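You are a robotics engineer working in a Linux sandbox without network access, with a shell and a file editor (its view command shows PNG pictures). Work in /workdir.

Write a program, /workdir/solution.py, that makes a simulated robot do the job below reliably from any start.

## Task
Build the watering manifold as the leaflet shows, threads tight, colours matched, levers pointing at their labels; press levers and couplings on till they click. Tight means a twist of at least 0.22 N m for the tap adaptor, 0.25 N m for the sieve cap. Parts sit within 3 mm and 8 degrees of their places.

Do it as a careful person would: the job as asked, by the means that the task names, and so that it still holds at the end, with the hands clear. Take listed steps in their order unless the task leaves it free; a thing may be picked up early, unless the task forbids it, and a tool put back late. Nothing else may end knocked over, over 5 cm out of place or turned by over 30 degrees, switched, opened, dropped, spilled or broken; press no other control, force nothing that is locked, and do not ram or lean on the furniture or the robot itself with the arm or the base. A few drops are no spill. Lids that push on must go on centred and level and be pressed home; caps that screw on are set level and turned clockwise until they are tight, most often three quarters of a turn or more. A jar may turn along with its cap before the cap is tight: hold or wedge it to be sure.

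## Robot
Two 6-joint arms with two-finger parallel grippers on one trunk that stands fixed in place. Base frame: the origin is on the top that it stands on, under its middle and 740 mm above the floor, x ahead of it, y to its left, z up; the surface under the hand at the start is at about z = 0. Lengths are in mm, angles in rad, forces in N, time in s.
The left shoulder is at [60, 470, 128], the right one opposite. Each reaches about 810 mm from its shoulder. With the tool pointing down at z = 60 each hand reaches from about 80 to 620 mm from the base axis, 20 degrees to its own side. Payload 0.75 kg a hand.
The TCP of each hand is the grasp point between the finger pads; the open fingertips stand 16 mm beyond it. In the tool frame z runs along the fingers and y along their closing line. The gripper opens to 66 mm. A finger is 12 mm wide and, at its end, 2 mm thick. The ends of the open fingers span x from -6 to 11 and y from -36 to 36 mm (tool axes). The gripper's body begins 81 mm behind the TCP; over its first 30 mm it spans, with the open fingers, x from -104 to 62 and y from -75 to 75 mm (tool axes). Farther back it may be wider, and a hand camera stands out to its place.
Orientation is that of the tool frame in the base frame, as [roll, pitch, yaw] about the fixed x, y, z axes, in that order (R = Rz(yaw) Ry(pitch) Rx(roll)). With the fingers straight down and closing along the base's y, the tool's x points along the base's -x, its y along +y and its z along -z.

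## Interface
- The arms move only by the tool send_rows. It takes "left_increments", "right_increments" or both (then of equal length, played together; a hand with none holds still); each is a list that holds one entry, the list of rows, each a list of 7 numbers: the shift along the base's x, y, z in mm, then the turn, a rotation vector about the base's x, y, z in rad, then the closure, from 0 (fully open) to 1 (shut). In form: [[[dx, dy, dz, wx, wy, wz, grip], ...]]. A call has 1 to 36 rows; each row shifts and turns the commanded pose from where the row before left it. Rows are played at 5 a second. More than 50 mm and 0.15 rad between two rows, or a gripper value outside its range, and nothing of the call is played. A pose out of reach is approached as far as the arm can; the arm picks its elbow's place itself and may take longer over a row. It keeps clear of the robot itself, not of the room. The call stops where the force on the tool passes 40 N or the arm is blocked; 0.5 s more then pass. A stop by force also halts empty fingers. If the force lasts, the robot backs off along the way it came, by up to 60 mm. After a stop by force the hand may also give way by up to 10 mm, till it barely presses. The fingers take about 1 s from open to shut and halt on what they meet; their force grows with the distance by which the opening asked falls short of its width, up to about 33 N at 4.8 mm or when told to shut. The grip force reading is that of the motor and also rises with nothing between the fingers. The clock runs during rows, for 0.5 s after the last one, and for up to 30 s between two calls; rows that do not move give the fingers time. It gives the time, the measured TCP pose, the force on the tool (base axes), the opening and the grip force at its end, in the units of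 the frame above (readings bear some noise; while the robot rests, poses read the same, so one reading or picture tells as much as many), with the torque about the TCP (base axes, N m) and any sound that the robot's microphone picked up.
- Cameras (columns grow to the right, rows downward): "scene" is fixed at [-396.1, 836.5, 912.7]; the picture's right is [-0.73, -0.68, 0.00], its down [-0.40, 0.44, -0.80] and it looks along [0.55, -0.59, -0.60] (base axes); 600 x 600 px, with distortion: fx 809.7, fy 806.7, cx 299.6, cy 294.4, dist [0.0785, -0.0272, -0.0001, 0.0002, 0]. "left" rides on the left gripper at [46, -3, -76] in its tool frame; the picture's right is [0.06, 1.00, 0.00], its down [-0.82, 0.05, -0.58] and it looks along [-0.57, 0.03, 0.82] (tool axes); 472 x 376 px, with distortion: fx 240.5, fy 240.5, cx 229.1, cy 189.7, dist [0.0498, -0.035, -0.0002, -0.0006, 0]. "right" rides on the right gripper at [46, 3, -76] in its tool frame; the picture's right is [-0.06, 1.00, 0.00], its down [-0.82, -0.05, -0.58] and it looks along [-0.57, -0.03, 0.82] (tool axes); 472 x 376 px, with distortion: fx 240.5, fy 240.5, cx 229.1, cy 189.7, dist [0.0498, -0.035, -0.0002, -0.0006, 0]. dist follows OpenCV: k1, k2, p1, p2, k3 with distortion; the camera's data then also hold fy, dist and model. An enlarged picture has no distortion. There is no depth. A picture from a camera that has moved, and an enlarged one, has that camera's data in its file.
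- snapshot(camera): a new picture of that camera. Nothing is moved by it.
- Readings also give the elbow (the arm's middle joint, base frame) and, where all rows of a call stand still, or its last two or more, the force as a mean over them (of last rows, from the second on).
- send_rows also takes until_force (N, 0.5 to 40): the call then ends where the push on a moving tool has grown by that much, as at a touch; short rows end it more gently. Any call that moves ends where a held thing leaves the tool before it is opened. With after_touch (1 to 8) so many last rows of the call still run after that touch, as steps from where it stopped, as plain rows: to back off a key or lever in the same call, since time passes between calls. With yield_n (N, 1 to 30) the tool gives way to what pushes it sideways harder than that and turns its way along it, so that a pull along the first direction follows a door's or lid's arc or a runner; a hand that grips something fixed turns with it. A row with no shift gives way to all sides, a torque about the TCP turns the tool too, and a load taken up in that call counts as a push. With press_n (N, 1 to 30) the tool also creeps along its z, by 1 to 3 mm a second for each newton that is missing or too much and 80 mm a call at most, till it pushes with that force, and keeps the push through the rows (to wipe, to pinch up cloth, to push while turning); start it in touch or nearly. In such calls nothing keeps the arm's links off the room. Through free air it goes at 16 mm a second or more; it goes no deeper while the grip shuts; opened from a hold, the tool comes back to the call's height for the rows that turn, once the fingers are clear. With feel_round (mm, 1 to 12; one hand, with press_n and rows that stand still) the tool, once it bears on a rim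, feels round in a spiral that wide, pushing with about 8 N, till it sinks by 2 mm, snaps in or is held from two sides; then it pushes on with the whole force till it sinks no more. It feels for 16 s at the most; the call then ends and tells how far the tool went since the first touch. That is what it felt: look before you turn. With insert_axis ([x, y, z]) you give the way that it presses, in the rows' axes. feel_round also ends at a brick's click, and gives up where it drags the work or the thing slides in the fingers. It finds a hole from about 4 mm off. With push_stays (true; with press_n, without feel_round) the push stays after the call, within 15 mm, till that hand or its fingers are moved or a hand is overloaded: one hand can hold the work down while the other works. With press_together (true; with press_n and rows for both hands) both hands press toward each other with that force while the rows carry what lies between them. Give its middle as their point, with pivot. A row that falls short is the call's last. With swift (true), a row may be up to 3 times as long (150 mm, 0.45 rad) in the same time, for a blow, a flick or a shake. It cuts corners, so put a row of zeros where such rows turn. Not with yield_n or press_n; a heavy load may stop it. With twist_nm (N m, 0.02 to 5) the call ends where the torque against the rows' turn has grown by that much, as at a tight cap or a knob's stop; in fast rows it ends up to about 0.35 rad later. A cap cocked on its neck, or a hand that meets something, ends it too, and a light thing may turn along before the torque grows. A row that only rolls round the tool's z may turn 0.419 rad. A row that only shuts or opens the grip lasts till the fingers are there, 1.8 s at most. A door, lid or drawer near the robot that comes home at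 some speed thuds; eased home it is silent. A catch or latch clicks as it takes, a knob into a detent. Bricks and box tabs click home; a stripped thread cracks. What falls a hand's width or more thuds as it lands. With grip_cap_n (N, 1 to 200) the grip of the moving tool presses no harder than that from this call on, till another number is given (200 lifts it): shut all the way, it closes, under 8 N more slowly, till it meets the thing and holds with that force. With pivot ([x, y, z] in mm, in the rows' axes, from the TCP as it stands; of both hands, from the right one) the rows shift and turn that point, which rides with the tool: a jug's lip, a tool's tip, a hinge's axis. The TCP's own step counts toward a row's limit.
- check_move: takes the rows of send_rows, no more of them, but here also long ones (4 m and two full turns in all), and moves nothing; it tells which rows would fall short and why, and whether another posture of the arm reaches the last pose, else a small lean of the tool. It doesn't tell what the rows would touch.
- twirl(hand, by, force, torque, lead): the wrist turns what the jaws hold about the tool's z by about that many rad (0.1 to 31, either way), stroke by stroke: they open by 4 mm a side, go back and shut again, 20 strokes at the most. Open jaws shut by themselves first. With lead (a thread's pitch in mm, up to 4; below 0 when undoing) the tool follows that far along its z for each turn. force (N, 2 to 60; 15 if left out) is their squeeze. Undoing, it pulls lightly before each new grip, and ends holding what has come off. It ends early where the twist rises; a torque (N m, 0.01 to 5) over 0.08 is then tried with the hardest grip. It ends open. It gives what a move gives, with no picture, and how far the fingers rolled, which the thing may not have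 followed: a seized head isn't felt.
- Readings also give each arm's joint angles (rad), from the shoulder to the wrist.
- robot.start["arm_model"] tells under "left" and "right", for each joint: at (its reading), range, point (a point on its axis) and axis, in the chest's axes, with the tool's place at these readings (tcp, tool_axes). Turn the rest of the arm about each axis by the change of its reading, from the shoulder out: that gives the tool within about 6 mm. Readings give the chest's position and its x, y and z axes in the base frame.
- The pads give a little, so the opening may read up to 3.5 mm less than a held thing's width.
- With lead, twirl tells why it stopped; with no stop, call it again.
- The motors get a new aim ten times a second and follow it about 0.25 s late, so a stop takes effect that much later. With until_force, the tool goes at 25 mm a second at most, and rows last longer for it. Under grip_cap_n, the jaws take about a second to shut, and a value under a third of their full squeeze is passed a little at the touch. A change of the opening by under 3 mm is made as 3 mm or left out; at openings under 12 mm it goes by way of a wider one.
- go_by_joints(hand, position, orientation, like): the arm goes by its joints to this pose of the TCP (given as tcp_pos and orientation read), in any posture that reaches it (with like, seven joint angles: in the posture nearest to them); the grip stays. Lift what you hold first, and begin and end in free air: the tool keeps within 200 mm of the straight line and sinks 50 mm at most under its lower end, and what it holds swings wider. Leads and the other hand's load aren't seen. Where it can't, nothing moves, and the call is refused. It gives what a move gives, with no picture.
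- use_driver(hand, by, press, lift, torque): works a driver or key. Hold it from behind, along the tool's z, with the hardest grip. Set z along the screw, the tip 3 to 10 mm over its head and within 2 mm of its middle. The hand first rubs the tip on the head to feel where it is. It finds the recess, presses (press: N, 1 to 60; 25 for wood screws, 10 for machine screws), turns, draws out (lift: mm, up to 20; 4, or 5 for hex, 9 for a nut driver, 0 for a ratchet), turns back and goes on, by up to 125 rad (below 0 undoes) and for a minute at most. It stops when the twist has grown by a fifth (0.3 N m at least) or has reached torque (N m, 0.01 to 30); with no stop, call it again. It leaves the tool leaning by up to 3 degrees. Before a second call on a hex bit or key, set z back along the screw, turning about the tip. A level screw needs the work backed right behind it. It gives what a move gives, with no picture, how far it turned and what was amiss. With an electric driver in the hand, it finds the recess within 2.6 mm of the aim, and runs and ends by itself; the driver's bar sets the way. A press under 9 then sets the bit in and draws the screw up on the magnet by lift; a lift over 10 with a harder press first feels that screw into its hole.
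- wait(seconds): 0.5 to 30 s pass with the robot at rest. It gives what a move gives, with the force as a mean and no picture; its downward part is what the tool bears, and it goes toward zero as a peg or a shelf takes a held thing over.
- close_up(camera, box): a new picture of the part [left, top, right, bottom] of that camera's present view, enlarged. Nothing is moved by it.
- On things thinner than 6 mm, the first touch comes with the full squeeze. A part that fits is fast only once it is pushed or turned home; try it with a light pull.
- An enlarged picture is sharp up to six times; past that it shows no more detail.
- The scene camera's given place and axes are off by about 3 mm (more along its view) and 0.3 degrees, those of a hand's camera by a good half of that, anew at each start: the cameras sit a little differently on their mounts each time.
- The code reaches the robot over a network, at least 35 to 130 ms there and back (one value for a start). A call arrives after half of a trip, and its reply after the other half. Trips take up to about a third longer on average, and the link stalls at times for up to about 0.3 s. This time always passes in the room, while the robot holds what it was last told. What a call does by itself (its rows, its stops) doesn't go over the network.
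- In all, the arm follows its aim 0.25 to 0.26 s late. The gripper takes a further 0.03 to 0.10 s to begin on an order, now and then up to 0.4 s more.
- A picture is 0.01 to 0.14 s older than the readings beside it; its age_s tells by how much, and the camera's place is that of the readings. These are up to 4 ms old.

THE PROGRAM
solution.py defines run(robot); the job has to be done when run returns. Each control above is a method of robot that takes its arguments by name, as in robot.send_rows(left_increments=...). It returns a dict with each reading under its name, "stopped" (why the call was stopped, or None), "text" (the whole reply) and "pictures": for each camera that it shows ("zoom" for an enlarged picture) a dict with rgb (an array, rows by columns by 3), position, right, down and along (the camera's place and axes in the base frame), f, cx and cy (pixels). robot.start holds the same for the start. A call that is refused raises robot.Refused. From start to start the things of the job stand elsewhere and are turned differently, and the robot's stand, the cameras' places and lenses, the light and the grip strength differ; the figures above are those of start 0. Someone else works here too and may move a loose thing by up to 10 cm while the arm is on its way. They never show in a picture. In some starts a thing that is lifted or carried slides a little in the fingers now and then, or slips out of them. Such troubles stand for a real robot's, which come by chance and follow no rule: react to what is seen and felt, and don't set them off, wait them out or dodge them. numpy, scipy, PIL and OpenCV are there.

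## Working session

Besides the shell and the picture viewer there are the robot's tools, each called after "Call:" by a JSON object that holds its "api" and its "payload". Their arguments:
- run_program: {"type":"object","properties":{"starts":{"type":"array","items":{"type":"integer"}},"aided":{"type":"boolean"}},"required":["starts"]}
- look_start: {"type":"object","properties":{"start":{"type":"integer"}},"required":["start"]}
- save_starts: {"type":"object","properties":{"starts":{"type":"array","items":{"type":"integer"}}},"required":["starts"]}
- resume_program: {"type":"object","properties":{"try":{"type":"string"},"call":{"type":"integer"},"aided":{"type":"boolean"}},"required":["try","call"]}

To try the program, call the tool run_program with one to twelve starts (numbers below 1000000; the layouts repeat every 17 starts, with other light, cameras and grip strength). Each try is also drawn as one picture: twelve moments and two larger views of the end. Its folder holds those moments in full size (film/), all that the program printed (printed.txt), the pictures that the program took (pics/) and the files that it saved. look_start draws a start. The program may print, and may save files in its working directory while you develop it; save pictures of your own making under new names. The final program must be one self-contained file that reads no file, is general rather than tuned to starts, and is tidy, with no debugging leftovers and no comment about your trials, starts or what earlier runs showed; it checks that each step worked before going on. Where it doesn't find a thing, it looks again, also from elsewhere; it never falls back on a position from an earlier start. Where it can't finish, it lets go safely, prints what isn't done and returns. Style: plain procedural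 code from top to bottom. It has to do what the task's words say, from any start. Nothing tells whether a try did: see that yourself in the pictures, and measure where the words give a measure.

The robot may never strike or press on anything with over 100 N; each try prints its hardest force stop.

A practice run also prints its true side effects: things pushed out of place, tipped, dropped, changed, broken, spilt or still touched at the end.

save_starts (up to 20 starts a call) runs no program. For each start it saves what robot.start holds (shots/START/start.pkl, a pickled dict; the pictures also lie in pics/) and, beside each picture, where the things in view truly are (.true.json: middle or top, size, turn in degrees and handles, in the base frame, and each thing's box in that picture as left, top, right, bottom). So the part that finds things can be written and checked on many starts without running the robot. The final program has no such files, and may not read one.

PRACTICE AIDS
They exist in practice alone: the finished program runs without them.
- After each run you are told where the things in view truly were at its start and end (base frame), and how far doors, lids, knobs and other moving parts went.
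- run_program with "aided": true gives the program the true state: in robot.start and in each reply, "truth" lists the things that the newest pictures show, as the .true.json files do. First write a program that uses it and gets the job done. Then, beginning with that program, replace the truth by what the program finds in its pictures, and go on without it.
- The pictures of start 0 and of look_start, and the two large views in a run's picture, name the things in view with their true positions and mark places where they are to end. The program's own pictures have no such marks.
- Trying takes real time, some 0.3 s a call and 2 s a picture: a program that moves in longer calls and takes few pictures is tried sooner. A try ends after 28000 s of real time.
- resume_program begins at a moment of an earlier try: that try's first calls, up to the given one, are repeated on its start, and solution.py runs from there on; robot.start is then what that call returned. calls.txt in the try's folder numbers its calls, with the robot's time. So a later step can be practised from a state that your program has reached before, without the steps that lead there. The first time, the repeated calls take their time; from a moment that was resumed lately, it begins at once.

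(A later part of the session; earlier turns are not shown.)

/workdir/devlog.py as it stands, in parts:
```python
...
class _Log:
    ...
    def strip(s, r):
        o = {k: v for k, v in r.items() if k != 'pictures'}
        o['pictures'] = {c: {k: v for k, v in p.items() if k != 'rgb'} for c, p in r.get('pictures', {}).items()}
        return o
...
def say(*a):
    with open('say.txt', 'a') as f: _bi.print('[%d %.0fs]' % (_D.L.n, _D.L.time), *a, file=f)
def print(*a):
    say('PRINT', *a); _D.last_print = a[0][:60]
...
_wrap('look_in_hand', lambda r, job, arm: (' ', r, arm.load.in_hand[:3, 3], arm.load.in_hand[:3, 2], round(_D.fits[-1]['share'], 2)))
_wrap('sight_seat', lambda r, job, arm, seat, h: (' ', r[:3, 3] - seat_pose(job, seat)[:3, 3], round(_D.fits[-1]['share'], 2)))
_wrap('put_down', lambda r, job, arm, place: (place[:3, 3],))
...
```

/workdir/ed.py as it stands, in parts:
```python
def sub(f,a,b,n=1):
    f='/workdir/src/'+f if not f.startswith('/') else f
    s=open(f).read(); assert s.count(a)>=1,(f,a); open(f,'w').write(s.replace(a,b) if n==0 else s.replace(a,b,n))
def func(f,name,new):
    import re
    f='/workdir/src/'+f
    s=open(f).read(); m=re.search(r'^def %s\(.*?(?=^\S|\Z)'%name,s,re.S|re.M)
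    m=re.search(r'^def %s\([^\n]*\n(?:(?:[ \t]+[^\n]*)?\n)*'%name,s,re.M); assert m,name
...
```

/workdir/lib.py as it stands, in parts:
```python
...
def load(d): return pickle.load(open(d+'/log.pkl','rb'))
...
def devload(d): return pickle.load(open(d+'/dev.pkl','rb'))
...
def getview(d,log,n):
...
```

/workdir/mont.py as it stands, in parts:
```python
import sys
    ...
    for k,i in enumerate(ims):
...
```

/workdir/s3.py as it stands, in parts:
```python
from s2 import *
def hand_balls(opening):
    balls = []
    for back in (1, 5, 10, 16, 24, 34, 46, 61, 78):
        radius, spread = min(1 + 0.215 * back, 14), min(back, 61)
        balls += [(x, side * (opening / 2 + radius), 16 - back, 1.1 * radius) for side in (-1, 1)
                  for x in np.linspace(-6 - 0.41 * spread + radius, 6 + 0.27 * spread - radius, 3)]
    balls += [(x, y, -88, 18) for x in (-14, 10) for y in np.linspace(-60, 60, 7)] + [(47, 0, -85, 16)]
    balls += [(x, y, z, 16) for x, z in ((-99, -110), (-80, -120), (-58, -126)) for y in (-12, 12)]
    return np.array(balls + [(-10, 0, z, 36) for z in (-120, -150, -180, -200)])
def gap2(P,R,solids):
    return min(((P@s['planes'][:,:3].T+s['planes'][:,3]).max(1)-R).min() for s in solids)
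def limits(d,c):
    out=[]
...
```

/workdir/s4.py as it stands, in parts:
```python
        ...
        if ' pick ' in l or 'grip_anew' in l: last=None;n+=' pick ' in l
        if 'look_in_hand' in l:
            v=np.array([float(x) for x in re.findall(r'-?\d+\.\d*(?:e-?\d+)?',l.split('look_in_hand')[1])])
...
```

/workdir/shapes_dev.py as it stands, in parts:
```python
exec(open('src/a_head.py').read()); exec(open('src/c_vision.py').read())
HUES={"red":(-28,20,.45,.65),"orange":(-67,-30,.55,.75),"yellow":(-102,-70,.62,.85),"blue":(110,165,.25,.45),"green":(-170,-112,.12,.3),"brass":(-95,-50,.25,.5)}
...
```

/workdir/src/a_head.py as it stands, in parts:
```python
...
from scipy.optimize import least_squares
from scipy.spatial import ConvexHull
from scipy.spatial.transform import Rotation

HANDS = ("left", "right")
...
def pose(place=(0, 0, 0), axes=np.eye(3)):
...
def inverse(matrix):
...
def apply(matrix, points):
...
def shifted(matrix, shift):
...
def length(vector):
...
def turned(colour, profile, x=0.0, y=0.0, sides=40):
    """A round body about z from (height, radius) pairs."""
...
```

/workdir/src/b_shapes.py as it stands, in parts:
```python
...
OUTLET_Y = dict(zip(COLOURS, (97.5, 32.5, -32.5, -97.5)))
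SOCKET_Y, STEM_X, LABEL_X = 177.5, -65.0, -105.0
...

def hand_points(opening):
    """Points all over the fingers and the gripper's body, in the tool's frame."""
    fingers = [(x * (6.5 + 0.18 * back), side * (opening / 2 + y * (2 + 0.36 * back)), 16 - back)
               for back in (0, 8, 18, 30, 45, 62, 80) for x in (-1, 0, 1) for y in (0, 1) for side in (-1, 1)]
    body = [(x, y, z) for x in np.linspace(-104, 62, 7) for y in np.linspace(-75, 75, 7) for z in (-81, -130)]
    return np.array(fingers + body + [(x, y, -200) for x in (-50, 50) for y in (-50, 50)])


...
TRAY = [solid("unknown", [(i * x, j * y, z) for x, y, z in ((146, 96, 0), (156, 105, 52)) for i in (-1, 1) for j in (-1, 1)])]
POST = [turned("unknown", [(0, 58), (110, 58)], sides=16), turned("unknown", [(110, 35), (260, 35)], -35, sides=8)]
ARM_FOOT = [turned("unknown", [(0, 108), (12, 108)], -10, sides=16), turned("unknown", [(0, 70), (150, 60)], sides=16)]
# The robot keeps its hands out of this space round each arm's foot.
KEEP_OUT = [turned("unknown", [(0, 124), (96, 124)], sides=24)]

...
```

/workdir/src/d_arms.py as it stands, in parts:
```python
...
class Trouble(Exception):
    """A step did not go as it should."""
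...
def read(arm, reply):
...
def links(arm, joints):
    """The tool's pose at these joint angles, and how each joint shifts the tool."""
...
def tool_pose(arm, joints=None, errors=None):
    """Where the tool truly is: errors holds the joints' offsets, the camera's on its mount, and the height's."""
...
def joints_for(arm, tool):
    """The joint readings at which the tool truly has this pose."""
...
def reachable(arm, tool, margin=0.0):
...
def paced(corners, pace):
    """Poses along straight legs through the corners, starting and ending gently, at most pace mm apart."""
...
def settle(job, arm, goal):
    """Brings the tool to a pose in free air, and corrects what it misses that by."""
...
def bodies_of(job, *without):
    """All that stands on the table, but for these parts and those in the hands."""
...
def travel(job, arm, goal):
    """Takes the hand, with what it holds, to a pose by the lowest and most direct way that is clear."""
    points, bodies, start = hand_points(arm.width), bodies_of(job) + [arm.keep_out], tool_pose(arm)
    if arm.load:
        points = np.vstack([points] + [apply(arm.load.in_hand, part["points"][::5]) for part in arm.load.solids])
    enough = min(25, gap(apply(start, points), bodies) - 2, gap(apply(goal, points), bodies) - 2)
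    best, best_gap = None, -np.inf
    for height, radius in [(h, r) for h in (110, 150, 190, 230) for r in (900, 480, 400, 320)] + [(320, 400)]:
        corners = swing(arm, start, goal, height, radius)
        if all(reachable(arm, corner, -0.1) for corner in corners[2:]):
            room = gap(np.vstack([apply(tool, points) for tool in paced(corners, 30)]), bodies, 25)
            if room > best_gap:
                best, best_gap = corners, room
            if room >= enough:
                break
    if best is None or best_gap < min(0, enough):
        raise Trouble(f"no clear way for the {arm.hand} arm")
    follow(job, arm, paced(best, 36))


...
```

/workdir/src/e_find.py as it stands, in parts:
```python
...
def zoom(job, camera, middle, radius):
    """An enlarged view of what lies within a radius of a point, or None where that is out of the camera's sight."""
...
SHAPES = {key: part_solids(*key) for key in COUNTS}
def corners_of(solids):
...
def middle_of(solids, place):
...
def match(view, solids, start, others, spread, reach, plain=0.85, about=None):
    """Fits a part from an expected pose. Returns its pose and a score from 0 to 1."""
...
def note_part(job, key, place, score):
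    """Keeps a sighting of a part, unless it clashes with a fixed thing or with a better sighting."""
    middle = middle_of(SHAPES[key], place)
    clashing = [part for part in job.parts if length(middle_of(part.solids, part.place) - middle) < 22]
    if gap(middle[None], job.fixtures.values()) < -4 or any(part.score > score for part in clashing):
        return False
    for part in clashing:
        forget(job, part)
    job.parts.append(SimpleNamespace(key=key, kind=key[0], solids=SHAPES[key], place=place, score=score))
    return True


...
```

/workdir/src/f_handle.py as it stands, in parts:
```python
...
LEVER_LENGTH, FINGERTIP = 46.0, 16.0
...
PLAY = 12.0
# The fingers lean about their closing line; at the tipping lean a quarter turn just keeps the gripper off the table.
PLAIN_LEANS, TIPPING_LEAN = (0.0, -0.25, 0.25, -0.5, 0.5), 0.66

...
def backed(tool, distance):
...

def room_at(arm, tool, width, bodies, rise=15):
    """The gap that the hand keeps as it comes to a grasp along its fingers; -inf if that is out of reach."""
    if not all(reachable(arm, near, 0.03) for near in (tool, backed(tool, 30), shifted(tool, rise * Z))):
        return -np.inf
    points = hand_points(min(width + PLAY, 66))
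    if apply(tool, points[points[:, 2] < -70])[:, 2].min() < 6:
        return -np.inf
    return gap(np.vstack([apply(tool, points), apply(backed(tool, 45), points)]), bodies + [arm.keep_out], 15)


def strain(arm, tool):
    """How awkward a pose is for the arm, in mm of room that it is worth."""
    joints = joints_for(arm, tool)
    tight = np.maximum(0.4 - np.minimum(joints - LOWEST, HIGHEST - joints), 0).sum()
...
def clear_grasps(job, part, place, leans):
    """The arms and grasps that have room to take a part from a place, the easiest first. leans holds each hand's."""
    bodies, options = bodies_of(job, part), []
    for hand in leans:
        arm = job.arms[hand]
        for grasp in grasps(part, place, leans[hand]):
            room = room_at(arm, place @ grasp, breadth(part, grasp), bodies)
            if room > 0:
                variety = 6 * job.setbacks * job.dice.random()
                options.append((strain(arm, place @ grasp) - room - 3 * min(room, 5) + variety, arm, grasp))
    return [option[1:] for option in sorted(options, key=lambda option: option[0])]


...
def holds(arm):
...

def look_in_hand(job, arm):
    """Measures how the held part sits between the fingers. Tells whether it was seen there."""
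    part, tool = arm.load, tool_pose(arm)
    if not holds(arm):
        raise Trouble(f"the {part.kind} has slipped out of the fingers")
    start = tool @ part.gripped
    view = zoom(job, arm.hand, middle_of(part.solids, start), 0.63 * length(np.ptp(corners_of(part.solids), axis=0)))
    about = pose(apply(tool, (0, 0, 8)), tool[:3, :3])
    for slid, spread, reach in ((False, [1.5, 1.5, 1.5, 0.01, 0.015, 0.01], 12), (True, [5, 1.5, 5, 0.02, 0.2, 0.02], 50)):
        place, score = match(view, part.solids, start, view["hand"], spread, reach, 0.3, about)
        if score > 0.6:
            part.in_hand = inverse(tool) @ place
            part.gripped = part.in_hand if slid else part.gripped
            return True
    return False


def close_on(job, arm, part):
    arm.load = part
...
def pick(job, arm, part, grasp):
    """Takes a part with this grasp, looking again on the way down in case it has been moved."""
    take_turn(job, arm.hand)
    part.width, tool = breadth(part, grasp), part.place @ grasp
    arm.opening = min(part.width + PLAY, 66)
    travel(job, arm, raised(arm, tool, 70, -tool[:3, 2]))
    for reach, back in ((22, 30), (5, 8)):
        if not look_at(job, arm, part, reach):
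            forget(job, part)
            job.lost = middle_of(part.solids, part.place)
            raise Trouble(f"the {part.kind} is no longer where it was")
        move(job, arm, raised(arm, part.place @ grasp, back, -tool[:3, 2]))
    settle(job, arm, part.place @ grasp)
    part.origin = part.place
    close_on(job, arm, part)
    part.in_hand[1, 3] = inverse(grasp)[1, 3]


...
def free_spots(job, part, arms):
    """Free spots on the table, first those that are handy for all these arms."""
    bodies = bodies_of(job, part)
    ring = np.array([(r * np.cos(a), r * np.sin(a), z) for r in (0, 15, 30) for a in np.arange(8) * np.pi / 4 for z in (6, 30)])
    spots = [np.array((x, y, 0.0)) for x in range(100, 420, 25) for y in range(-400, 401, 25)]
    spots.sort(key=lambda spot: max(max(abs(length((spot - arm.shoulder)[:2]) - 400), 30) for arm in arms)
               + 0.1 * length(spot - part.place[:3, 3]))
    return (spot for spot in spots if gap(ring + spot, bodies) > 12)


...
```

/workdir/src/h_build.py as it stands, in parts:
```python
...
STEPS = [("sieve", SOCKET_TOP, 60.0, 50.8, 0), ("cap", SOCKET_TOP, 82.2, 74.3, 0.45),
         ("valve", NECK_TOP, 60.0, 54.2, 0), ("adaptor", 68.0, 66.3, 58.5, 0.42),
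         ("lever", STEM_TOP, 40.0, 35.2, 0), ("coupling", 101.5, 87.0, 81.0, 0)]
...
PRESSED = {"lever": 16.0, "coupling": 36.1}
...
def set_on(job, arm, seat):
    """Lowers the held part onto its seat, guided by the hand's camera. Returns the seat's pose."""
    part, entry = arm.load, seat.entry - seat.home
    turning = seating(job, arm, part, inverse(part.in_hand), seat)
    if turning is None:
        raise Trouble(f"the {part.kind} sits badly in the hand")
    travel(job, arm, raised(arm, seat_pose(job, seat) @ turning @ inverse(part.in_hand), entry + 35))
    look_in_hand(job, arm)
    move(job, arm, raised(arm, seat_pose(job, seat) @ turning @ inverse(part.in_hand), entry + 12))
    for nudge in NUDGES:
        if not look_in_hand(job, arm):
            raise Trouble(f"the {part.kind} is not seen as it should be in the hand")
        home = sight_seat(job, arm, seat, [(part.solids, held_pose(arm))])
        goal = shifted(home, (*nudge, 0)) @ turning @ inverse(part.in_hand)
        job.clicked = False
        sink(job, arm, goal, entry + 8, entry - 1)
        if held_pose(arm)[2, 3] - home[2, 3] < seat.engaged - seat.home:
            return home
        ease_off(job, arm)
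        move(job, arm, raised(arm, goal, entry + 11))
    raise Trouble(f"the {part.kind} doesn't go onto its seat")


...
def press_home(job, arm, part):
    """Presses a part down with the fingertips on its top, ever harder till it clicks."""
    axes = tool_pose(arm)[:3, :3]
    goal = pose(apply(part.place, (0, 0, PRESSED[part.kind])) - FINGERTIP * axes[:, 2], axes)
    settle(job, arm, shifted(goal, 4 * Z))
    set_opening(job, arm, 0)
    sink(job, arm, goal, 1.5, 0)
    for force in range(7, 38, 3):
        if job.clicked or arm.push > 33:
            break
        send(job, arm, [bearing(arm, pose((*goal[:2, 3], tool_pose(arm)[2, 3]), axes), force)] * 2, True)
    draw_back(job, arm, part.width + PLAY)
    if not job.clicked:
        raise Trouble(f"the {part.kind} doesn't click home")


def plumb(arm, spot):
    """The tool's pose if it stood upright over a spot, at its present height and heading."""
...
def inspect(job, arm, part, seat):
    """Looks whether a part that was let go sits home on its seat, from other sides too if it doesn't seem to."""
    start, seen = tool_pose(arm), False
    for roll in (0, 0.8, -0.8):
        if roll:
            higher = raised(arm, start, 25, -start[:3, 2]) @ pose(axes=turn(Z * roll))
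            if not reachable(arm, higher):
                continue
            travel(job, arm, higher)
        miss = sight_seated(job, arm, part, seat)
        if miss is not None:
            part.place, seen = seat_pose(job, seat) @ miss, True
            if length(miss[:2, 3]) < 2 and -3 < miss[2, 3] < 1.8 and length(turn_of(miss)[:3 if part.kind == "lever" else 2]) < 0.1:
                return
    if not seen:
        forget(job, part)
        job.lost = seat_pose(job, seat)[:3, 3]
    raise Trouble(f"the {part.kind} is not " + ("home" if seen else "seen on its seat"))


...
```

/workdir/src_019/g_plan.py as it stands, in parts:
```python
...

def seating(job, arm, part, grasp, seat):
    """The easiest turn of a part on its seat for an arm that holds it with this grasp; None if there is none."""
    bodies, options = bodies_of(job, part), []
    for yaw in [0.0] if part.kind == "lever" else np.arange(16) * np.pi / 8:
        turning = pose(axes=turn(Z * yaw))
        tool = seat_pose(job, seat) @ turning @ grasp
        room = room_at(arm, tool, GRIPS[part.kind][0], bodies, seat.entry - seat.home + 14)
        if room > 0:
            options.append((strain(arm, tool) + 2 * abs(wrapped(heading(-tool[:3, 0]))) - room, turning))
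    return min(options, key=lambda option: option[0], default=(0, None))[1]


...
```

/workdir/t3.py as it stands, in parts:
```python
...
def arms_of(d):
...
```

View /workdir/v/m1.png

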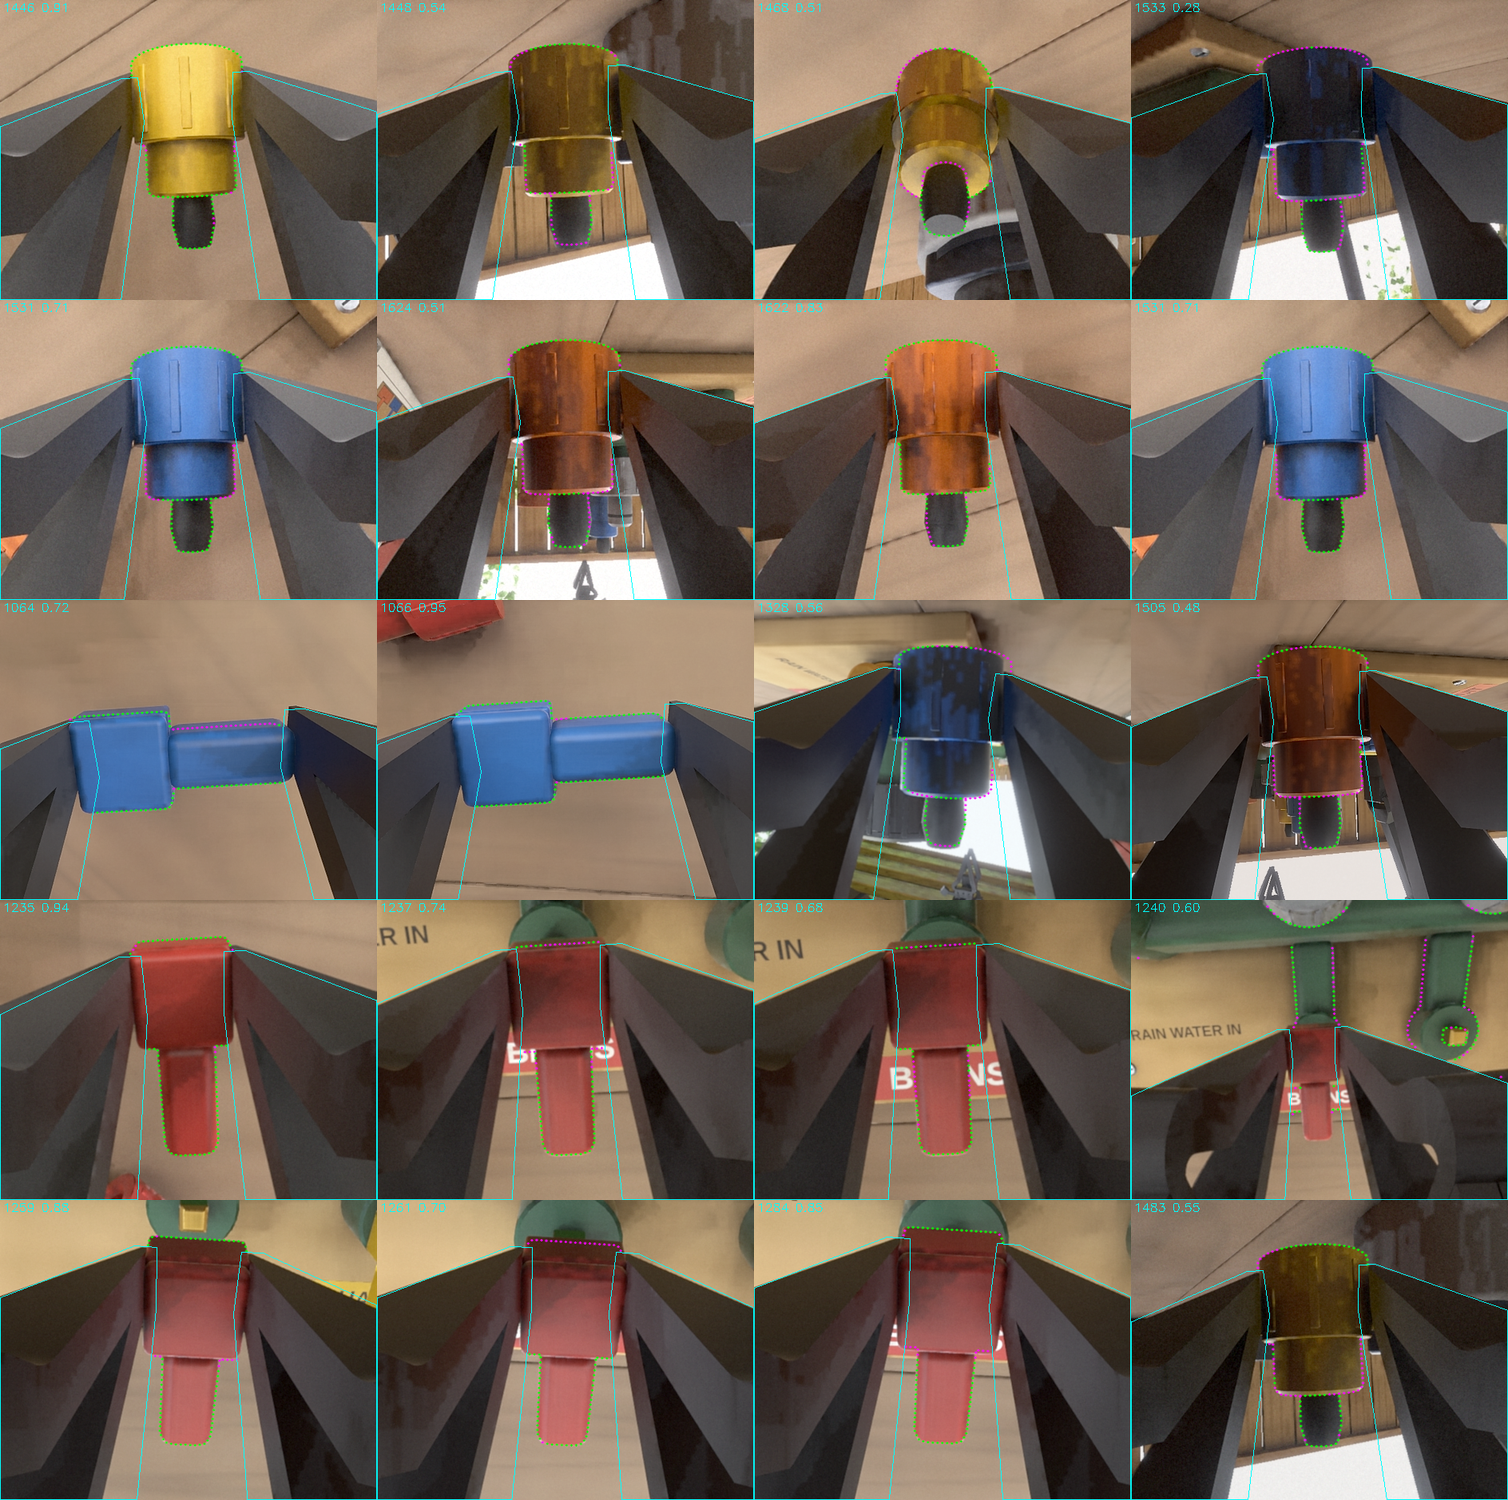

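```bash
cd /workdir && export OMP_NUM_THREADS=1 && cat > s5.py <<'EOF'
from lib import *
from t3 import arms_of
import sys
out=[]
for d in sys.argv[1:]:
    log=load(d);D=devload(d);A=arms_of(d);F={}
    for f in D['fits']: F.setdefault(f['n'],[]).append(f)
    looks=[];seatn=None
    for l in open(d+'/say.txt'):
        n=int(l[1:].split()[0]);w=l.split()[2]
        if w=='choose': name=l.split('=====')[1].split('[')[0].strip()
        if w=='pick': looks=[];seatn=None;hand=l.split()[3]
        if w=='look_in_hand' and looks is not None: looks.append(n)
        if w=='sight_seat': seatn=n
        if w=='sink' and seatn and looks and '[' in l.split('off')[0].split(' h ')[1]:
            key=F[looks[0]][0]['key'];S=SHAPES[key];st=[s for s in STEPS if s[0]==key[0]][0]
            read(A[hand],log[n][2]);T=tool_pose(A[hand]);B=F[seatn][-1]['place']
            views=[getview(d,log,k) for k in looks];tools=[v['hand'][0][1] for v in views]
            prior=inverse(tools[0])@F[looks[0]][0]['start'];old=inverse(tools[-1])@F[looks[-1]][-1]['place']
            h=prior;tr=[]
            for i,(v,t) in enumerate(zip(views,tools)):
                ab=pose(apply(t,(0,0,8)),t[:3,:3])
                R=[match(v,S,t@h,v['hand'],sp,re_,0.3,ab) for sp,re_ in (([.1,.1,.1,.001,.001,.001],5),([1.5,1.5,1.5,.01,.015,.01],12),([5,1.5,5,.02,.2,.02],50))[i==0:]]
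                b=max(r[1] for r in R);k=[r[1]>b-.12 for r in R].index(True);tr.append((k+(i==0),*[round(r[1],2) for r in R]))
                if R[k][1]>.5: h=inverse(t)@R[k][0]
            loc=[(inverse(B)@T@x)[:3,3] for x in (prior,old,h)]
            if loc[1][2]>st[2]+3: continue
            spot=np.array((0,SOCKET_Y) if key[0] in('sieve','cap') else (STEM_X*(key[0]=='lever'),OUTLET_Y[name.split()[3]]))
            e=[x[:2]-spot for x in loc];out.append((key[0],e,[x[2]-st[3] for x in loc]))
            if max(map(length,e[1:]))>1.6 or any(t[0] for t in tr[1:]) or min(max(t[1:]) for t in tr)<.6: print(d[5:],n,name,np.round(e,1).tolist(),[tuple(map(float,t)) for t in tr])
            looks=None
for k in [s[0] for s in STEPS]:
    E=np.array([e for kk,e,_ in out if kk==k]);H=np.array([z for kk,_,z in out if kk==k]);print(k,len(E),'rms prior/old/new',np.sqrt((E**2).sum(2).mean(0)),'z',H.mean(0),H.std(0))
EOF
time python3 s5.py runs/019_start{1,2,5,6,9,11} | cut -c1-250
```

```text
019_start1 314 valve of the red outlet [[1.0, -1.1], [0.5, -0.0], [0.6, -0.0]] [(1.0, 0.85, 0.87), (0.0, 0.89, 0.89, 0.89), (1.0, 0.08, 0.78, 0.78)]
019_start1 357 valve of the yellow outlet [[1.5, -1.3], [0.8, -0.4], [0.8, -0.4]] [(1.0, 0.9, 0.9), (0.0, 0.91, 0.97, 0.99), (1.0, 0.18, 0.77, 0.79), (1.0, 0.56, 0.89, 0.91)]
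019_start1 392 valve of the blue outlet [[0.3, -0.0], [0.6, 0.7], [0.5, 0.9]] [(1.0, 0.78, 0.79), (1.0, 0.27, 0.82, 0.83), (1.0, 0.11, 0.73, 0.71)]
019_start1 508 adaptor of the red outlet [[-0.4, -0.5], [0.3, 0.4], [0.3, 0.4]] [(1.0, 0.97, 0.97), (0.0, 0.85, 0.91, 0.91), (1.0, 0.57, 0.91, 0.91)]
019_start1 652 adaptor of the yellow outlet [[-0.1, -0.4], [-0.6, 0.0], [-0.9, -0.1]] [(1.0, 0.91, 0.92), (1.0, 0.43, 0.88, 0.9), (0.0, 0.91, 0.96, 0.96)]
019_start1 829 adaptor of the blue outlet [[0.1, -0.3], [-0.5, -0.2], [-0.4, -0.3]] [(1.0, 0.79, 0.85), (1.0, 0.71, 0.87, 0.86), (1.0, 0.71, 0.95, 0.95)]
019_start1 999 adaptor of the orange outlet [[-0.7, -0.6], [0.0, 0.1], [-0.0, 0.1]] [(1.0, 0.96, 0.96), (0.0, 0.67, 0.73, 0.73), (1.0, 0.61, 0.94, 0.94)]
019_start1 1192 lever of the yellow outlet [[-1.0, -0.1], [-0.1, 0.3], [0.1, 0.4]] [(1.0, 1.0, 1.0), (1.0, 0.17, 0.98, 0.98), (0.0, 0.93, 0.95, 0.98)]
019_start1 1232 lever of the blue outlet [[0.7, -0.3], [0.3, 0.4], [0.3, 0.4]] [(1.0, 0.87, 0.85), (1.0, 0.08, 0.87, 0.85), (1.0, 0.81, 0.94, 0.93)]
019_start1 1275 lever of the orange outlet [[1.0, 0.2], [0.4, 0.4], [0.2, 0.5]] [(1.0, 0.97, 0.97), (1.0, 0.03, 0.81, 0.81), (0.0, 0.72, 0.72, 0.6)]
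019_start1 1414 coupling of the red outlet [[0.1, -1.3], [-0.0, -0.8], [-0.0, -0.8]] [(1.0, 0.74, 0.74), (1.0, 0.63, 0.75, 0.78), (1.0, 0.63, 0.77, 0.78)]
019_start1 1486 coupling of the yellow outlet [[1.6, -0.2], [0.9, 0.3], [0.7, 0.5]] [(1.0, 0.37, 0.36), (1.0, 0.18, 0.71, 0.74), (0.0, 0.6, 0.65, 0.63)]
019_start1 1661 coupling of the orange outlet [[1.0, 0.1], [0.4, 0.5], [0.4, 0.5]] [(1.0, 0.76, 0.75), (0.0, 0.77, 0.78, 0.82), (1.0, 0.69, 0.78, 0.84)]
019_start2 214 sieve [[1.0, -1.9], [0.2, -0.8], [0.2, -0.8]] [(1.0, 0.81, 0.7), (1.0, 0.04, 0.77, 0.79), (1.0, 0.51, 0.67, 0.67)]
019_start2 263 cap [[1.3, 0.3], [0.6, -0.2], [0.6, -0.1]] [(1.0, 0.9, 0.93), (1.0, 0.72, 0.88, 0.91), (1.0, 0.58, 0.82, 0.84)]
019_start2 524 valve of the blue outlet [[1.6, 0.8], [0.4, 0.3], [0.4, 0.3]] [(1.0, 0.82, 0.82), (1.0, 0.18, 0.97, 0.97), (1.0, 0.47, 0.87, 0.88)]
019_start2 578 valve of the orange outlet [[-0.3, 0.5], [0.0, 0.1], [-0.0, -0.0]] [(1.0, 0.74, 0.73), (1.0, 0.13, 0.78, 0.79), (0.0, 0.81, 0.81, 0.84)]
019_start2 608 adaptor of the red outlet [[1.0, 0.4], [0.2, -0.1], [0.1, -0.2]] [(1.0, 0.95, 0.95), (1.0, 0.16, 0.81, 0.81), (0.0, 0.94, 0.96, 0.96)]
019_start2 771 adaptor of the yellow outlet [[0.0, 0.0], [-0.0, -0.2], [-0.0, -0.3]] [(1.0, 0.89, 0.89), (0.0, 0.71, 0.71, 0.71), (1.0, 0.7, 0.9, 0.9)]
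019_start2 937 adaptor of the blue outlet [[-1.4, -0.2], [-1.3, -0.1], [-1.4, -0.3]] [(1.0, 0.95, 0.96), (1.0, 0.42, 0.72, 0.72), (0.0, 0.94, 0.94, 0.94)]
019_start2 1104 adaptor of the orange outlet [[0.9, 0.2], [-0.8, -0.1], [-0.5, -0.3]] [(1.0, 0.84, 0.84), (1.0, 0.39, 0.74, 0.74), (0.0, 0.82, 0.86, 0.88)]
019_start2 1248 lever of the red outlet [[1.8, -0.3], [-1.1, -0.3], [-0.3, -0.3]] [(1.0, 0.94, 0.94), (2.0, 0.31, 0.61, 0.82), (0.0, 0.51, 0.62, 0.61)]
019_start5 172 sieve [[0.4, -0.3], [-0.2, 0.2], [-0.4, 0.1]] [(1.0, 0.94, 0.94), (1.0, 0.18, 0.8, 0.79), (0.0, 0.84, 0.85, 0.86)]
019_start5 336 valve of the blue outlet [[0.5, -0.9], [-0.4, -0.1], [-0.4, -0.1]] [(1.0, 0.93, 0.94), (1.0, 0.19, 1.0, 1.0), (1.0, 0.83, 0.96, 0.96)]
019_start5 367 valve of the yellow outlet [[0.3, -0.3], [0.1, 0.4], [-0.0, 0.5]] [(1.0, 0.85, 0.85), (1.0, 0.38, 0.86, 0.84), (1.0, 0.4, 0.82, 0.78)]
019_start5 453 valve of the red outlet [[0.6, -0.7], [0.5, -0.4], [0.5, -0.4]] [(1.0, 0.82, 0.84), (0.0, 0.93, 0.95, 0.95), (1.0, 0.12, 0.82, 0.86)]
019_start5 484 adaptor of the blue outlet [[-0.0, 0.2], [-0.5, -0.5], [-0.5, -0.6]] [(1.0, 0.99, 0.99), (1.0, 0.39, 0.86, 0.86), (1.0, 0.11, 0.99, 1.0)]
019_start5 638 adaptor of the yellow outlet [[-0.7, 0.0], [-0.1, 0.3], [-0.0, 0.3]] [(1.0, 0.84, 0.86), (1.0, 0.23, 0.94, 0.94), (1.0, 0.73, 0.96, 0.96)]
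019_start5 811 adaptor of the orange outlet [[-0.1, 0.9], [-0.4, 0.1], [-0.4, 0.1]] [(1.0, 0.99, 0.99), (1.0, 0.27, 0.87, 0.87), (1.0, 0.34, 0.96, 0.96)]
019_start5 1106 lever of the blue outlet [[2.0, 0.9], [0.5, 0.3], [0.4, 0.3]] [(1.0, 0.92, 0.94), (1.0, 0.03, 0.69, 0.69), (1.0, 0.2, 0.73, 0.74)]
019_start5 1160 lever of the yellow outlet [[-0.1, 0.6], [0.2, 0.0], [0.1, -0.0]] [(1.0, 0.94, 0.92), (1.0, 0.81, 0.99, 0.99), (1.0, 0.29, 0.98, 1.0), (1.0, 0.7, 1.0, 0.96)]
019_start5 1204 lever of the orange outlet [[1.8, 0.7], [0.4, -0.1], [0.3, -0.1]] [(1.0, 0.91, 0.91), (1.0, 0.54, 0.91, 0.92), (1.0, 0.65, 0.95, 0.97)]
019_start5 1270 lever of the red outlet [[3.1, -0.1], [-0.2, -0.1], [-0.1, -0.1]] [(1.0, 0.92, 0.92), (1.0, 0.01, 0.92, 0.85), (2.0, 0.41, 0.57, 0.7)]
019_start5 1447 coupling of the blue outlet [[0.5, 0.9], [0.1, 0.8], [-0.1, 0.8]] [(1.0, 0.75, 0.75), (1.0, 0.59, 0.73, 0.7), (0.0, 0.63, 0.68, 0.71)]
019_start5 1522 coupling of the yellow outlet [[0.6, 1.7], [0.6, 0.4], [0.7, 0.2]] [(1.0, 0.75, 0.73), (1.0, 0.22, 0.79, 0.81), (0.0, 0.68, 0.75, 0.76)]
019_start6 164 sieve [[0.1, 0.2], [1.0, 1.1], [1.0, 1.2]] [(1.0, 0.86, 0.83), (1.0, 0.26, 0.7, 0.75), (0.0, 0.92, 0.9, 0.9)]
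019_start6 193 cap [[0.0, -0.7], [-0.1, -0.1], [-0.1, -0.1]] [(1.0, 0.72, 0.79), (1.0, 0.55, 0.8, 0.86), (0.0, 0.7, 0.68, 0.72)]
019_start6 355 valve of the orange outlet [[0.2, -0.5], [0.0, -0.3], [0.1, -0.2]] [(1.0, 0.73, 0.72), (0.0, 0.99, 0.99, 0.99), (1.0, 0.27, 1.0, 1.0)]
019_start6 385 valve of the yellow outlet [[-0.8, -0.6], [-0.2, 0.3], [-0.2, 0.3]] [(1.0, 0.78, 0.77), (1.0, 0.17, 0.98, 0.98), (1.0, 0.16, 0.97, 0.97)]
019_start6 446 adaptor of the blue outlet [[-1.2, -0.4], [-0.7, 0.5], [-0.7, 0.5]] [(1.0, 0.95, 0.94), (0.0, 0.77, 0.87, 0.87), (1.0, 0.82, 0.96, 0.96)]
019_start6 597 adaptor of the orange outlet [[-0.5, -0.9], [-0.1, -0.0], [-0.2, 0.0]] [(1.0, 0.97, 0.97), (1.0, 0.63, 0.79, 0.79), (0.0, 0.94, 0.96, 0.95)]
019_start6 751 adaptor of the yellow outlet [[-0.4, -1.1], [-0.2, -0.2], [-0.2, -0.2]] [(1.0, 0.97, 0.96), (1.0, 0.49, 0.81, 0.81), (1.0, 0.81, 0.95, 0.94)]
019_start6 907 adaptor of the red outlet [[0.0, -0.4], [-0.2, 0.2], [-0.3, 0.1]] [(1.0, 0.95, 0.95), (1.0, 0.56, 0.81, 0.81), (0.0, 0.93, 0.96, 0.96)]
019_start6 1046 lever of the blue outlet [[0.1, -0.4], [0.3, 0.6], [0.3, 0.5]] [(1.0, 0.85, 0.86), (1.0, 0.27, 0.98, 0.98), (1.0, 0.8, 0.95, 0.93)]
019_start6 1086 lever of the orange outlet [[1.3, -0.9], [0.9, -0.1], [0.9, 0.0]] [(1.0, 0.93, 0.97), (1.0, 0.34, 0.96, 0.97), (0.0, 0.83, 0.95, 0.93)]
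019_start6 1156 lever of the yellow outlet [[-0.4, -0.2], [-0.1, 0.0], [-0.3, 0.0]] [(1.0, 0.95, 0.93), (1.0, 0.02, 0.7, 0.69), (0.0, 0.73, 0.76, 0.78)]
019_start6 1219 lever of the red outlet [[0.0, -0.1], [-1.1, -0.5], [-1.3, -0.4]] [(1.0, 0.95, 0.94), (1.0, 0.17, 0.7, 0.81), (1.0, 0.61, 0.83, 0.88), (1.0, 0.51, 0.82, 0.84), (1.0, 0.81, 0.82, 0.94)]
019_start6 1310 coupling of the blue outlet [[0.6, -1.4], [0.7, -0.6], [0.7, -0.6]] [(1.0, 0.79, 0.8), (0.0, 0.82, 0.81, 0.82), (1.0, 0.33, 0.83, 0.83)]
019_start6 1383 coupling of the orange outlet [[-0.2, -0.9], [0.6, -0.8], [0.6, -0.8]] [(1.0, 0.67, 0.68), (1.0, 0.29, 0.59, 0.59), (1.0, 0.31, 0.65, 0.65)]
019_start6 1466 coupling of the yellow outlet [[0.8, -1.2], [0.3, -0.2], [0.3, -0.3]] [(1.0, 0.69, 0.68), (1.0, 0.41, 0.63, 0.63), (0.0, 0.64, 0.72, 0.71)]
019_start9 154 sieve [[0.9, -0.5], [0.7, -1.0], [0.8, -1.0]] [(1.0, 0.89, 0.89), (1.0, 0.35, 0.78, 0.76), (0.0, 0.8, 0.82, 0.83)]
019_start9 483 valve of the orange outlet [[-0.0, 0.3], [0.3, 0.2], [0.4, 0.3]] [(1.0, 0.83, 0.8), (0.0, 0.78, 0.81, 0.79), (1.0, 0.53, 0.72, 0.71)]
019_start9 512 adaptor of the red outlet [[-0.4, 0.1], [-1.2, -0.3], [-1.2, -0.2]] [(1.0, 1.0, 1.0), (1.0, 0.17, 0.88, 0.88), (1.0, 0.4, 0.67, 0.78)]
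019_start9 1150 lever of the red outlet [[-0.7, -0.0], [-0.1, -0.6], [-0.2, -0.5]] [(1.0, 0.91, 0.95), (1.0, 0.49, 0.97, 0.96), (1.0, 0.57, 0.76, 0.76)]
019_start9 1197 lever of the yellow outlet [[0.7, 0.6], [0.4, 0.6], [0.0, 0.4]] [(1.0, 0.97, 0.99), (1.0, 0.07, 0.96, 0.97), (0.0, 0.88, 0.96, 0.96)]
019_start9 1250 lever of the yellow outlet [[-0.6, 0.7], [0.1, 0.4], [0.1, 0.5]] [(1.0, 0.91, 0.95), (1.0, 0.78, 0.91, 0.95), (0.0, 0.93, 0.91, 0.96)]
019_start9 1292 lever of the blue outlet [[0.2, 0.5], [0.3, 0.2], [0.4, 0.2]] [(1.0, 0.76, 0.83), (1.0, 0.02, 0.95, 0.95), (0.0, 0.96, 0.96, 0.96)]
019_start9 1363 lever of the orange outlet [[-0.4, 0.2], [0.5, 0.1], [0.5, 0.1]] [(1.0, 0.93, 0.93), (1.0, 0.46, 0.95, 0.93), (0.0, 0.98, 0.98, 0.98), (0.0, 0.88, 0.96, 0.96)]
019_start9 1460 coupling of the red outlet [[0.7, 0.4], [0.3, 0.4], [0.3, 0.4]] [(1.0, 0.81, 0.79), (0.0, 0.78, 0.75, 0.77), (1.0, 0.62, 0.77, 0.75)]
019_start9 1531 coupling of the yellow outlet [[0.6, 0.3], [0.6, 0.3], [0.6, 0.3]] [(1.0, 0.7, 0.7), (0.0, 0.67, 0.71, 0.69), (1.0, 0.48, 0.69, 0.73)]
019_start9 1712 coupling of the orange outlet [[-0.4, 0.6], [0.5, 0.5], [0.4, 0.6]] [(1.0, 0.68, 0.71), (1.0, 0.64, 0.9, 0.92), (0.0, 0.84, 0.9, 0.9)]
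019_start11 182 cap [[1.0, -0.1], [-0.1, 0.3], [-0.2, 0.6]] [(1.0, 0.85, 0.84), (1.0, 0.51, 0.82, 0.81), (0.0, 0.87, 0.91, 0.94)]
019_start11 315 valve of the blue outlet [[0.7, 0.1], [-0.5, 0.6], [-0.5, 0.6]] [(1.0, 0.98, 0.98), (1.0, 0.23, 1.0, 1.0), (1.0, 0.27, 0.99, 0.99)]
019_start11 349 valve of the yellow outlet [[-1.1, -0.5], [-0.3, 0.4], [-0.3, 0.4]] [(1.0, 0.81, 0.81), (0.0, 0.86, 0.9, 0.91), (1.0, 0.31, 0.87, 0.87)]
019_start11 401 valve of the orange outlet [[-0.2, 0.8], [0.3, 0.5], [0.3, 0.5]] [(1.0, 0.87, 0.88), (1.0, 0.28, 0.81, 0.82), (1.0, 0.58, 0.71, 0.72)]
019_start11 434 valve of the red outlet [[1.1, -0.0], [0.0, 0.6], [-0.0, 0.6]] [(1.0, 0.68, 0.68), (0.0, 0.75, 0.8, 0.73), (1.0, 0.07, 0.98, 0.99)]
019_start11 487 adaptor of the blue outlet [[0.1, 1.0], [-0.1, -0.2], [-0.1, -0.2]] [(1.0, 0.99, 0.99), (0.0, 0.78, 0.81, 0.81), (1.0, 0.47, 0.91, 0.92)]
019_start11 637 adaptor of the yellow outlet [[-0.2, -0.6], [0.3, 0.2], [0.3, 0.2]] [(1.0, 0.85, 0.85), (0.0, 0.96, 0.94, 0.94), (1.0, 0.38, 0.97, 0.97)]
019_start11 943 adaptor of the red outlet [[-0.7, -0.1], [-0.0, 0.5], [-0.0, 0.3]] [(1.0, 0.94, 0.94), (1.0, 0.57, 0.83, 0.82), (0.0, 0.89, 0.9, 0.9)]
019_start11 1104 lever of the blue outlet [[1.1, -1.0], [0.3, -0.5], [0.3, -0.5]] [(1.0, 0.9, 0.88), (1.0, 0.54, 0.99, 0.99), (0.0, 0.9, 0.95, 0.94)]
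019_start11 1149 lever of the yellow outlet [[0.7, 1.2], [0.4, 1.1], [0.4, 1.1]] [(1.0, 0.86, 0.93), (1.0, 0.03, 0.81, 0.81), (1.0, 0.44, 0.6, 0.61)]
019_start11 1277 lever of the red outlet [[1.0, -1.1], [0.3, -0.5], [0.4, -0.4]] [(1.0, 1.0, 0.99), (1.0, 0.22, 0.98, 0.99), (0.0, 0.83, 0.93, 0.91), (0.0, 0.93, 0.94, 0.94), (0.0, 0.93, 0.94, 0.94)]
019_start11 1364 coupling of the blue outlet [[1.2, -0.4], [0.2, -0.3], [0.3, -0.3]] [(1.0, 0.69, 0.68), (1.0, 0.68, 0.79, 0.81), (0.0, 0.79, 0.81, 0.84)]
019_start11 1456 coupling of the yellow outlet [[0.8, -1.3], [0.5, -0.4], [0.5, -0.4]] [(1.0, 0.77, 0.78), (0.0, 0.72, 0.72, 0.72), (1.0, 0.51, 0.63, 0.73)]
019_start11 1542 coupling of the orange outlet [[1.5, 1.3], [0.8, 0.3], [0.9, 0.4]] [(1.0, 0.73, 0.74), (0.0, 0.74, 0.73, 0.76), (1.0, 0.42, 0.72, 0.72)]
sieve 6 rms prior/old/new [1.041 1.007 1.013] z [-0.198 -0.619 -0.547] [0.741 0.829 0.884]
cap 6 rms prior/old/new [0.927 0.395 0.487] z [5.566 5.375 5.363] [1.27  0.398 0.401]
valve 24 rms prior/old/new [0.939 0.557 0.548] z [ 0.193 -0.247 -0.182] [0.885 0.812 0.83 ]
adaptor 24 rms prior/old/new [0.844 0.606 0.609] z [6.015 5.444 5.462] [0.904 0.513 0.489]
lever 22 rms prior/old/new [1.296 0.645 0.609] z [2.078 1.624 1.718] [2.699 1.537 1.956]
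coupling 18 rms prior/old/new [1.243 0.704 0.718] z [1.263 0.896 0.793] [0.657 0.384 0.416]
real	0m49.013s
user	0m47.799s
sys	0m0.356s
```

```bash
cd /workdir && export OMP_NUM_THREADS=1 && cat > /tmp/e.py <<'EOF'
from ed import *
func('b_shapes.py','hand_points','''
def hand_balls(opening):
    """Balls, (x, y, z, radius) each, that cover the fingers, their rail, the cameras and the wrist, in the tool's frame."""
    balls = []
    for back in (1, 5, 10, 16, 24, 34, 46, 61, 78):
        radius, flare = min(1 + 0.215 * back, 14), min(back, 61)
        balls += [(x, side * (opening / 2 + radius), 16 - back, 1.1 * radius) for side in (-1, 1)
                  for x in np.linspace(-6 - 0.41 * flare + radius, 6 + 0.27 * flare - radius, 3)]
    balls += [(x, y, -88, 18) for x in (-14, 10) for y in np.linspace(-60, 60, 7)] + [(47, 0, -85, 17)]
    balls += [(x, y, z, 18) for x, z in ((-99, -110), (-80, -120), (-58, -126)) for y in (-12, 12)]
    return np.array(balls + [(-10, 0, z, 38) for z in (-120, -150, -180, -200)])
''')
sub('b_shapes.py','[(0, 124), (96, 124)]','[(0, 124), (93, 124)]')
sub('b_shapes.py','''POST = [turned("unknown", [(0, 58), (110, 58)], sides=16), turned("unknown", [(110, 35), (260, 35)], -35, sides=8)]''','''POST = [turned("unknown", [(0, 58), (125, 58)], sides=16), turned("unknown", [(125, 40), (400, 40)], -35, sides=8)]''')
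func('d_arms.py','gap','''
def gap(balls, bodies, limit=40.0):
    """How far these balls keep from the bodies, (solids, pose) each; below 0 where they reach into one."""
    for solids, place in bodies:
        local, sizes = apply(inverse(place), balls[:, :3]), balls[:, 3]
        middles, radii = np.array([part["middle"] for part in solids]), np.array([part["radius"] for part in solids])
        near = cdist(middles, local) < radii[:, None] + sizes + max(limit, 0)
        for number in np.flatnonzero(near.any(1)):
            planes, rows = solids[number]["planes"], near[number]
            limit = min(limit, ((local[rows] @ planes[:, :3].T + planes[:, 3]).max(1) - sizes[rows]).min())
    return limit


def swept(balls, tools):
    """Balls that ride with the tool, at all these poses of it."""
    return np.vstack([np.column_stack([apply(tool, balls[:, :3]), balls[:, 3]]) for tool in tools])
''')
sub('a_head.py','from scipy.spatial import ConvexHull\n','from scipy.spatial import ConvexHull\nfrom scipy.spatial.distance import cdist\n')
sub('d_arms.py','''    points, bodies, start = hand_points(arm.width), bodies_of(job) + [arm.keep_out], tool_pose(arm)
    if arm.load:
        points = np.vstack([points] + [apply(arm.load.in_hand, part["points"][::5]) for part in arm.load.solids])
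    enough = min(25, gap(apply(start, points), bodies) - 2, gap(apply(goal, points), bodies) - 2)
''','''    balls, bodies, start = hand_balls(max(arm.width, arm.opening)), bodies_of(job) + [arm.keep_out], tool_pose(arm)
    if arm.load:
        corners = apply(arm.load.in_hand, corners_of(arm.load.solids)[::7])
        balls = np.vstack([balls, np.column_stack([corners, np.ones(len(corners))])])
    enough = min(25, gap(swept(balls, [start, goal]), bodies) - 2)
''')
sub('d_arms.py','room = gap(np.vstack([apply(tool, points) for tool in paced(corners, 30)]), bodies, 25)','room = gap(swept(balls, paced(corners, 18)), bodies, 25)')
func('f_handle.py','room_at','''
def room_at(arm, tool, width, bodies, rise=15):
    """The gap that the hand keeps as it comes to a grasp along its fingers and rises from it; -inf if that is out of reach."""
    if not all(reachable(arm, near, 0.03) for near in (tool, backed(tool, 30), shifted(tool, rise * Z))):
        return -np.inf
    balls = hand_balls(min(width + PLAY, 66))
    body = swept(balls[balls[:, 2] < -70], [tool])
    if (body[:, 2] - body[:, 3]).min() < 6:
        return -np.inf
    way = [backed(tool, back) for back in (0, 12, 28, 48, 70)] + [shifted(tool, height * Z) for height in (15, 30)]
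    as_read = links(arm, joints_for(arm, tool))[0]
    return gap(swept(balls, way), bodies, gap(swept(balls, [as_read]), [arm.keep_out], 15))
''')
sub('f_handle.py','(0.0, -0.25, 0.25, -0.5, 0.5), 0.66','(0.0, -0.25, 0.25, -0.5, 0.5, -0.7, 0.7), 0.66')
sub('f_handle.py','''    ring = np.array([(r * np.cos(a), r * np.sin(a), z) for r in (0, 15, 30) for a in np.arange(8) * np.pi / 4 for z in (6, 30)])
''','')
sub('f_handle.py','if gap(ring + spot, bodies) > 12)','if gap(np.array([(*spot[:2], z, 30) for z in (6, 30)]), bodies) > 12)')
sub('e_find.py','gap(middle[None], job.fixtures.values())','gap(np.append(middle, 0)[None], job.fixtures.values())')
func('f_handle.py','look_in_hand','''
def look_in_hand(job, arm):
    """Measures how the held part sits between the fingers, in which it may have slid. Tells whether it was seen there."""
    part, tool = arm.load, tool_pose(arm)
    if not holds(arm):
        raise Trouble(f"the {part.kind} has slipped out of the fingers")
    start, about = tool @ part.gripped, pose(apply(tool, (0, 0, 8)), tool[:3, :3])
    view = zoom(job, arm.hand, middle_of(part.solids, start), 0.63 * length(np.ptp(corners_of(part.solids), axis=0)))
    others = view["hand"] + [job.fixtures["board"]]
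    place, score = match(view, part.solids, start, others, [1.5, 1.5, 1.5, 0.01, 0.015, 0.01], 12, 0.3, about)
    if score < 0.65:
        slid, slid_score = match(view, part.solids, start, others, [5, 1.5, 5, 0.02, 0.2, 0.02], 50, 0.3, about)
        if slid_score > max(score + 0.15, 0.55):
            place, score, part.gripped = slid, slid_score, inverse(tool) @ slid
    if score > 0.45:
        part.in_hand = inverse(tool) @ place
    return score > 0.45
''')
sub('f_handle.py','''    settle(job, arm, part.place @ grasp)
    part.origin''','''    settle(job, arm, part.place @ grasp)
    if length((tool_pose(arm) - part.place @ grasp)[:3, 3]) > 5:
        raise Trouble(f"the hand doesn't get down to the {part.kind}")
    part.origin''')
sub('g_plan.py','def seating(job, arm, part, grasp, seat):','def seating(job, arm, part, grasp, seat, least_room=0.0):')
sub('g_plan.py','        if room > 0:\n            options.append((strain(arm, tool) + 2','        if room > least_room:\n            options.append((strain(arm, tool) + 2')
sub('h_build.py','turning = seating(job, arm, part, inverse(part.in_hand), seat)','turning = seating(job, arm, part, inverse(part.in_hand), seat, -3)')
sub('h_build.py','''    axes = tool_pose(arm)[:3, :3]
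    goal = pose(apply(part.place, (0, 0, PRESSED[part.kind])) - FINGERTIP * axes[:, 2], axes)
''','''    top = apply(part.place, (0, 0, PRESSED[part.kind]))
    axes = plumb(arm, top)[:3, :3]
    if room_at(arm, pose(top + FINGERTIP * Z, axes), part.width, bodies_of(job, part)) < 2:
        axes = tool_pose(arm)[:3, :3]
    goal = pose(top - FINGERTIP * axes[:, 2], axes)
''')
sub('h_build.py','arm.push > 33','arm.push > 30')
sub('h_build.py','miss[2, 3] < 1.8','miss[2, 3] < 2.5')
EOF
python3 /tmp/e.py 2>&1 | tail -3; cp /tmp/e.py e_tmp.py; python3 e_tmp.py; rm e_tmp.py; ./mk.sh; grep -n "hand_points" src/*.py
```

```text
Traceback (most recent call last):
  File "/workdir/e_tmp.py", line 2, in <module>
    func('b_shapes.py','hand_points','''
    ~~~~^^^^^^^^^^^^^^^^^^^^^^^^^^^^^^^^
  File "/workdir/ed.py", line 8, in func
    m=re.search(r'^def %s\([^\n]*\n(?:(?:[ \t]+[^\n]*)?\n)*'%name,s,re.M); assert m,name
                                                                                  ^
AssertionError: hand_points
```

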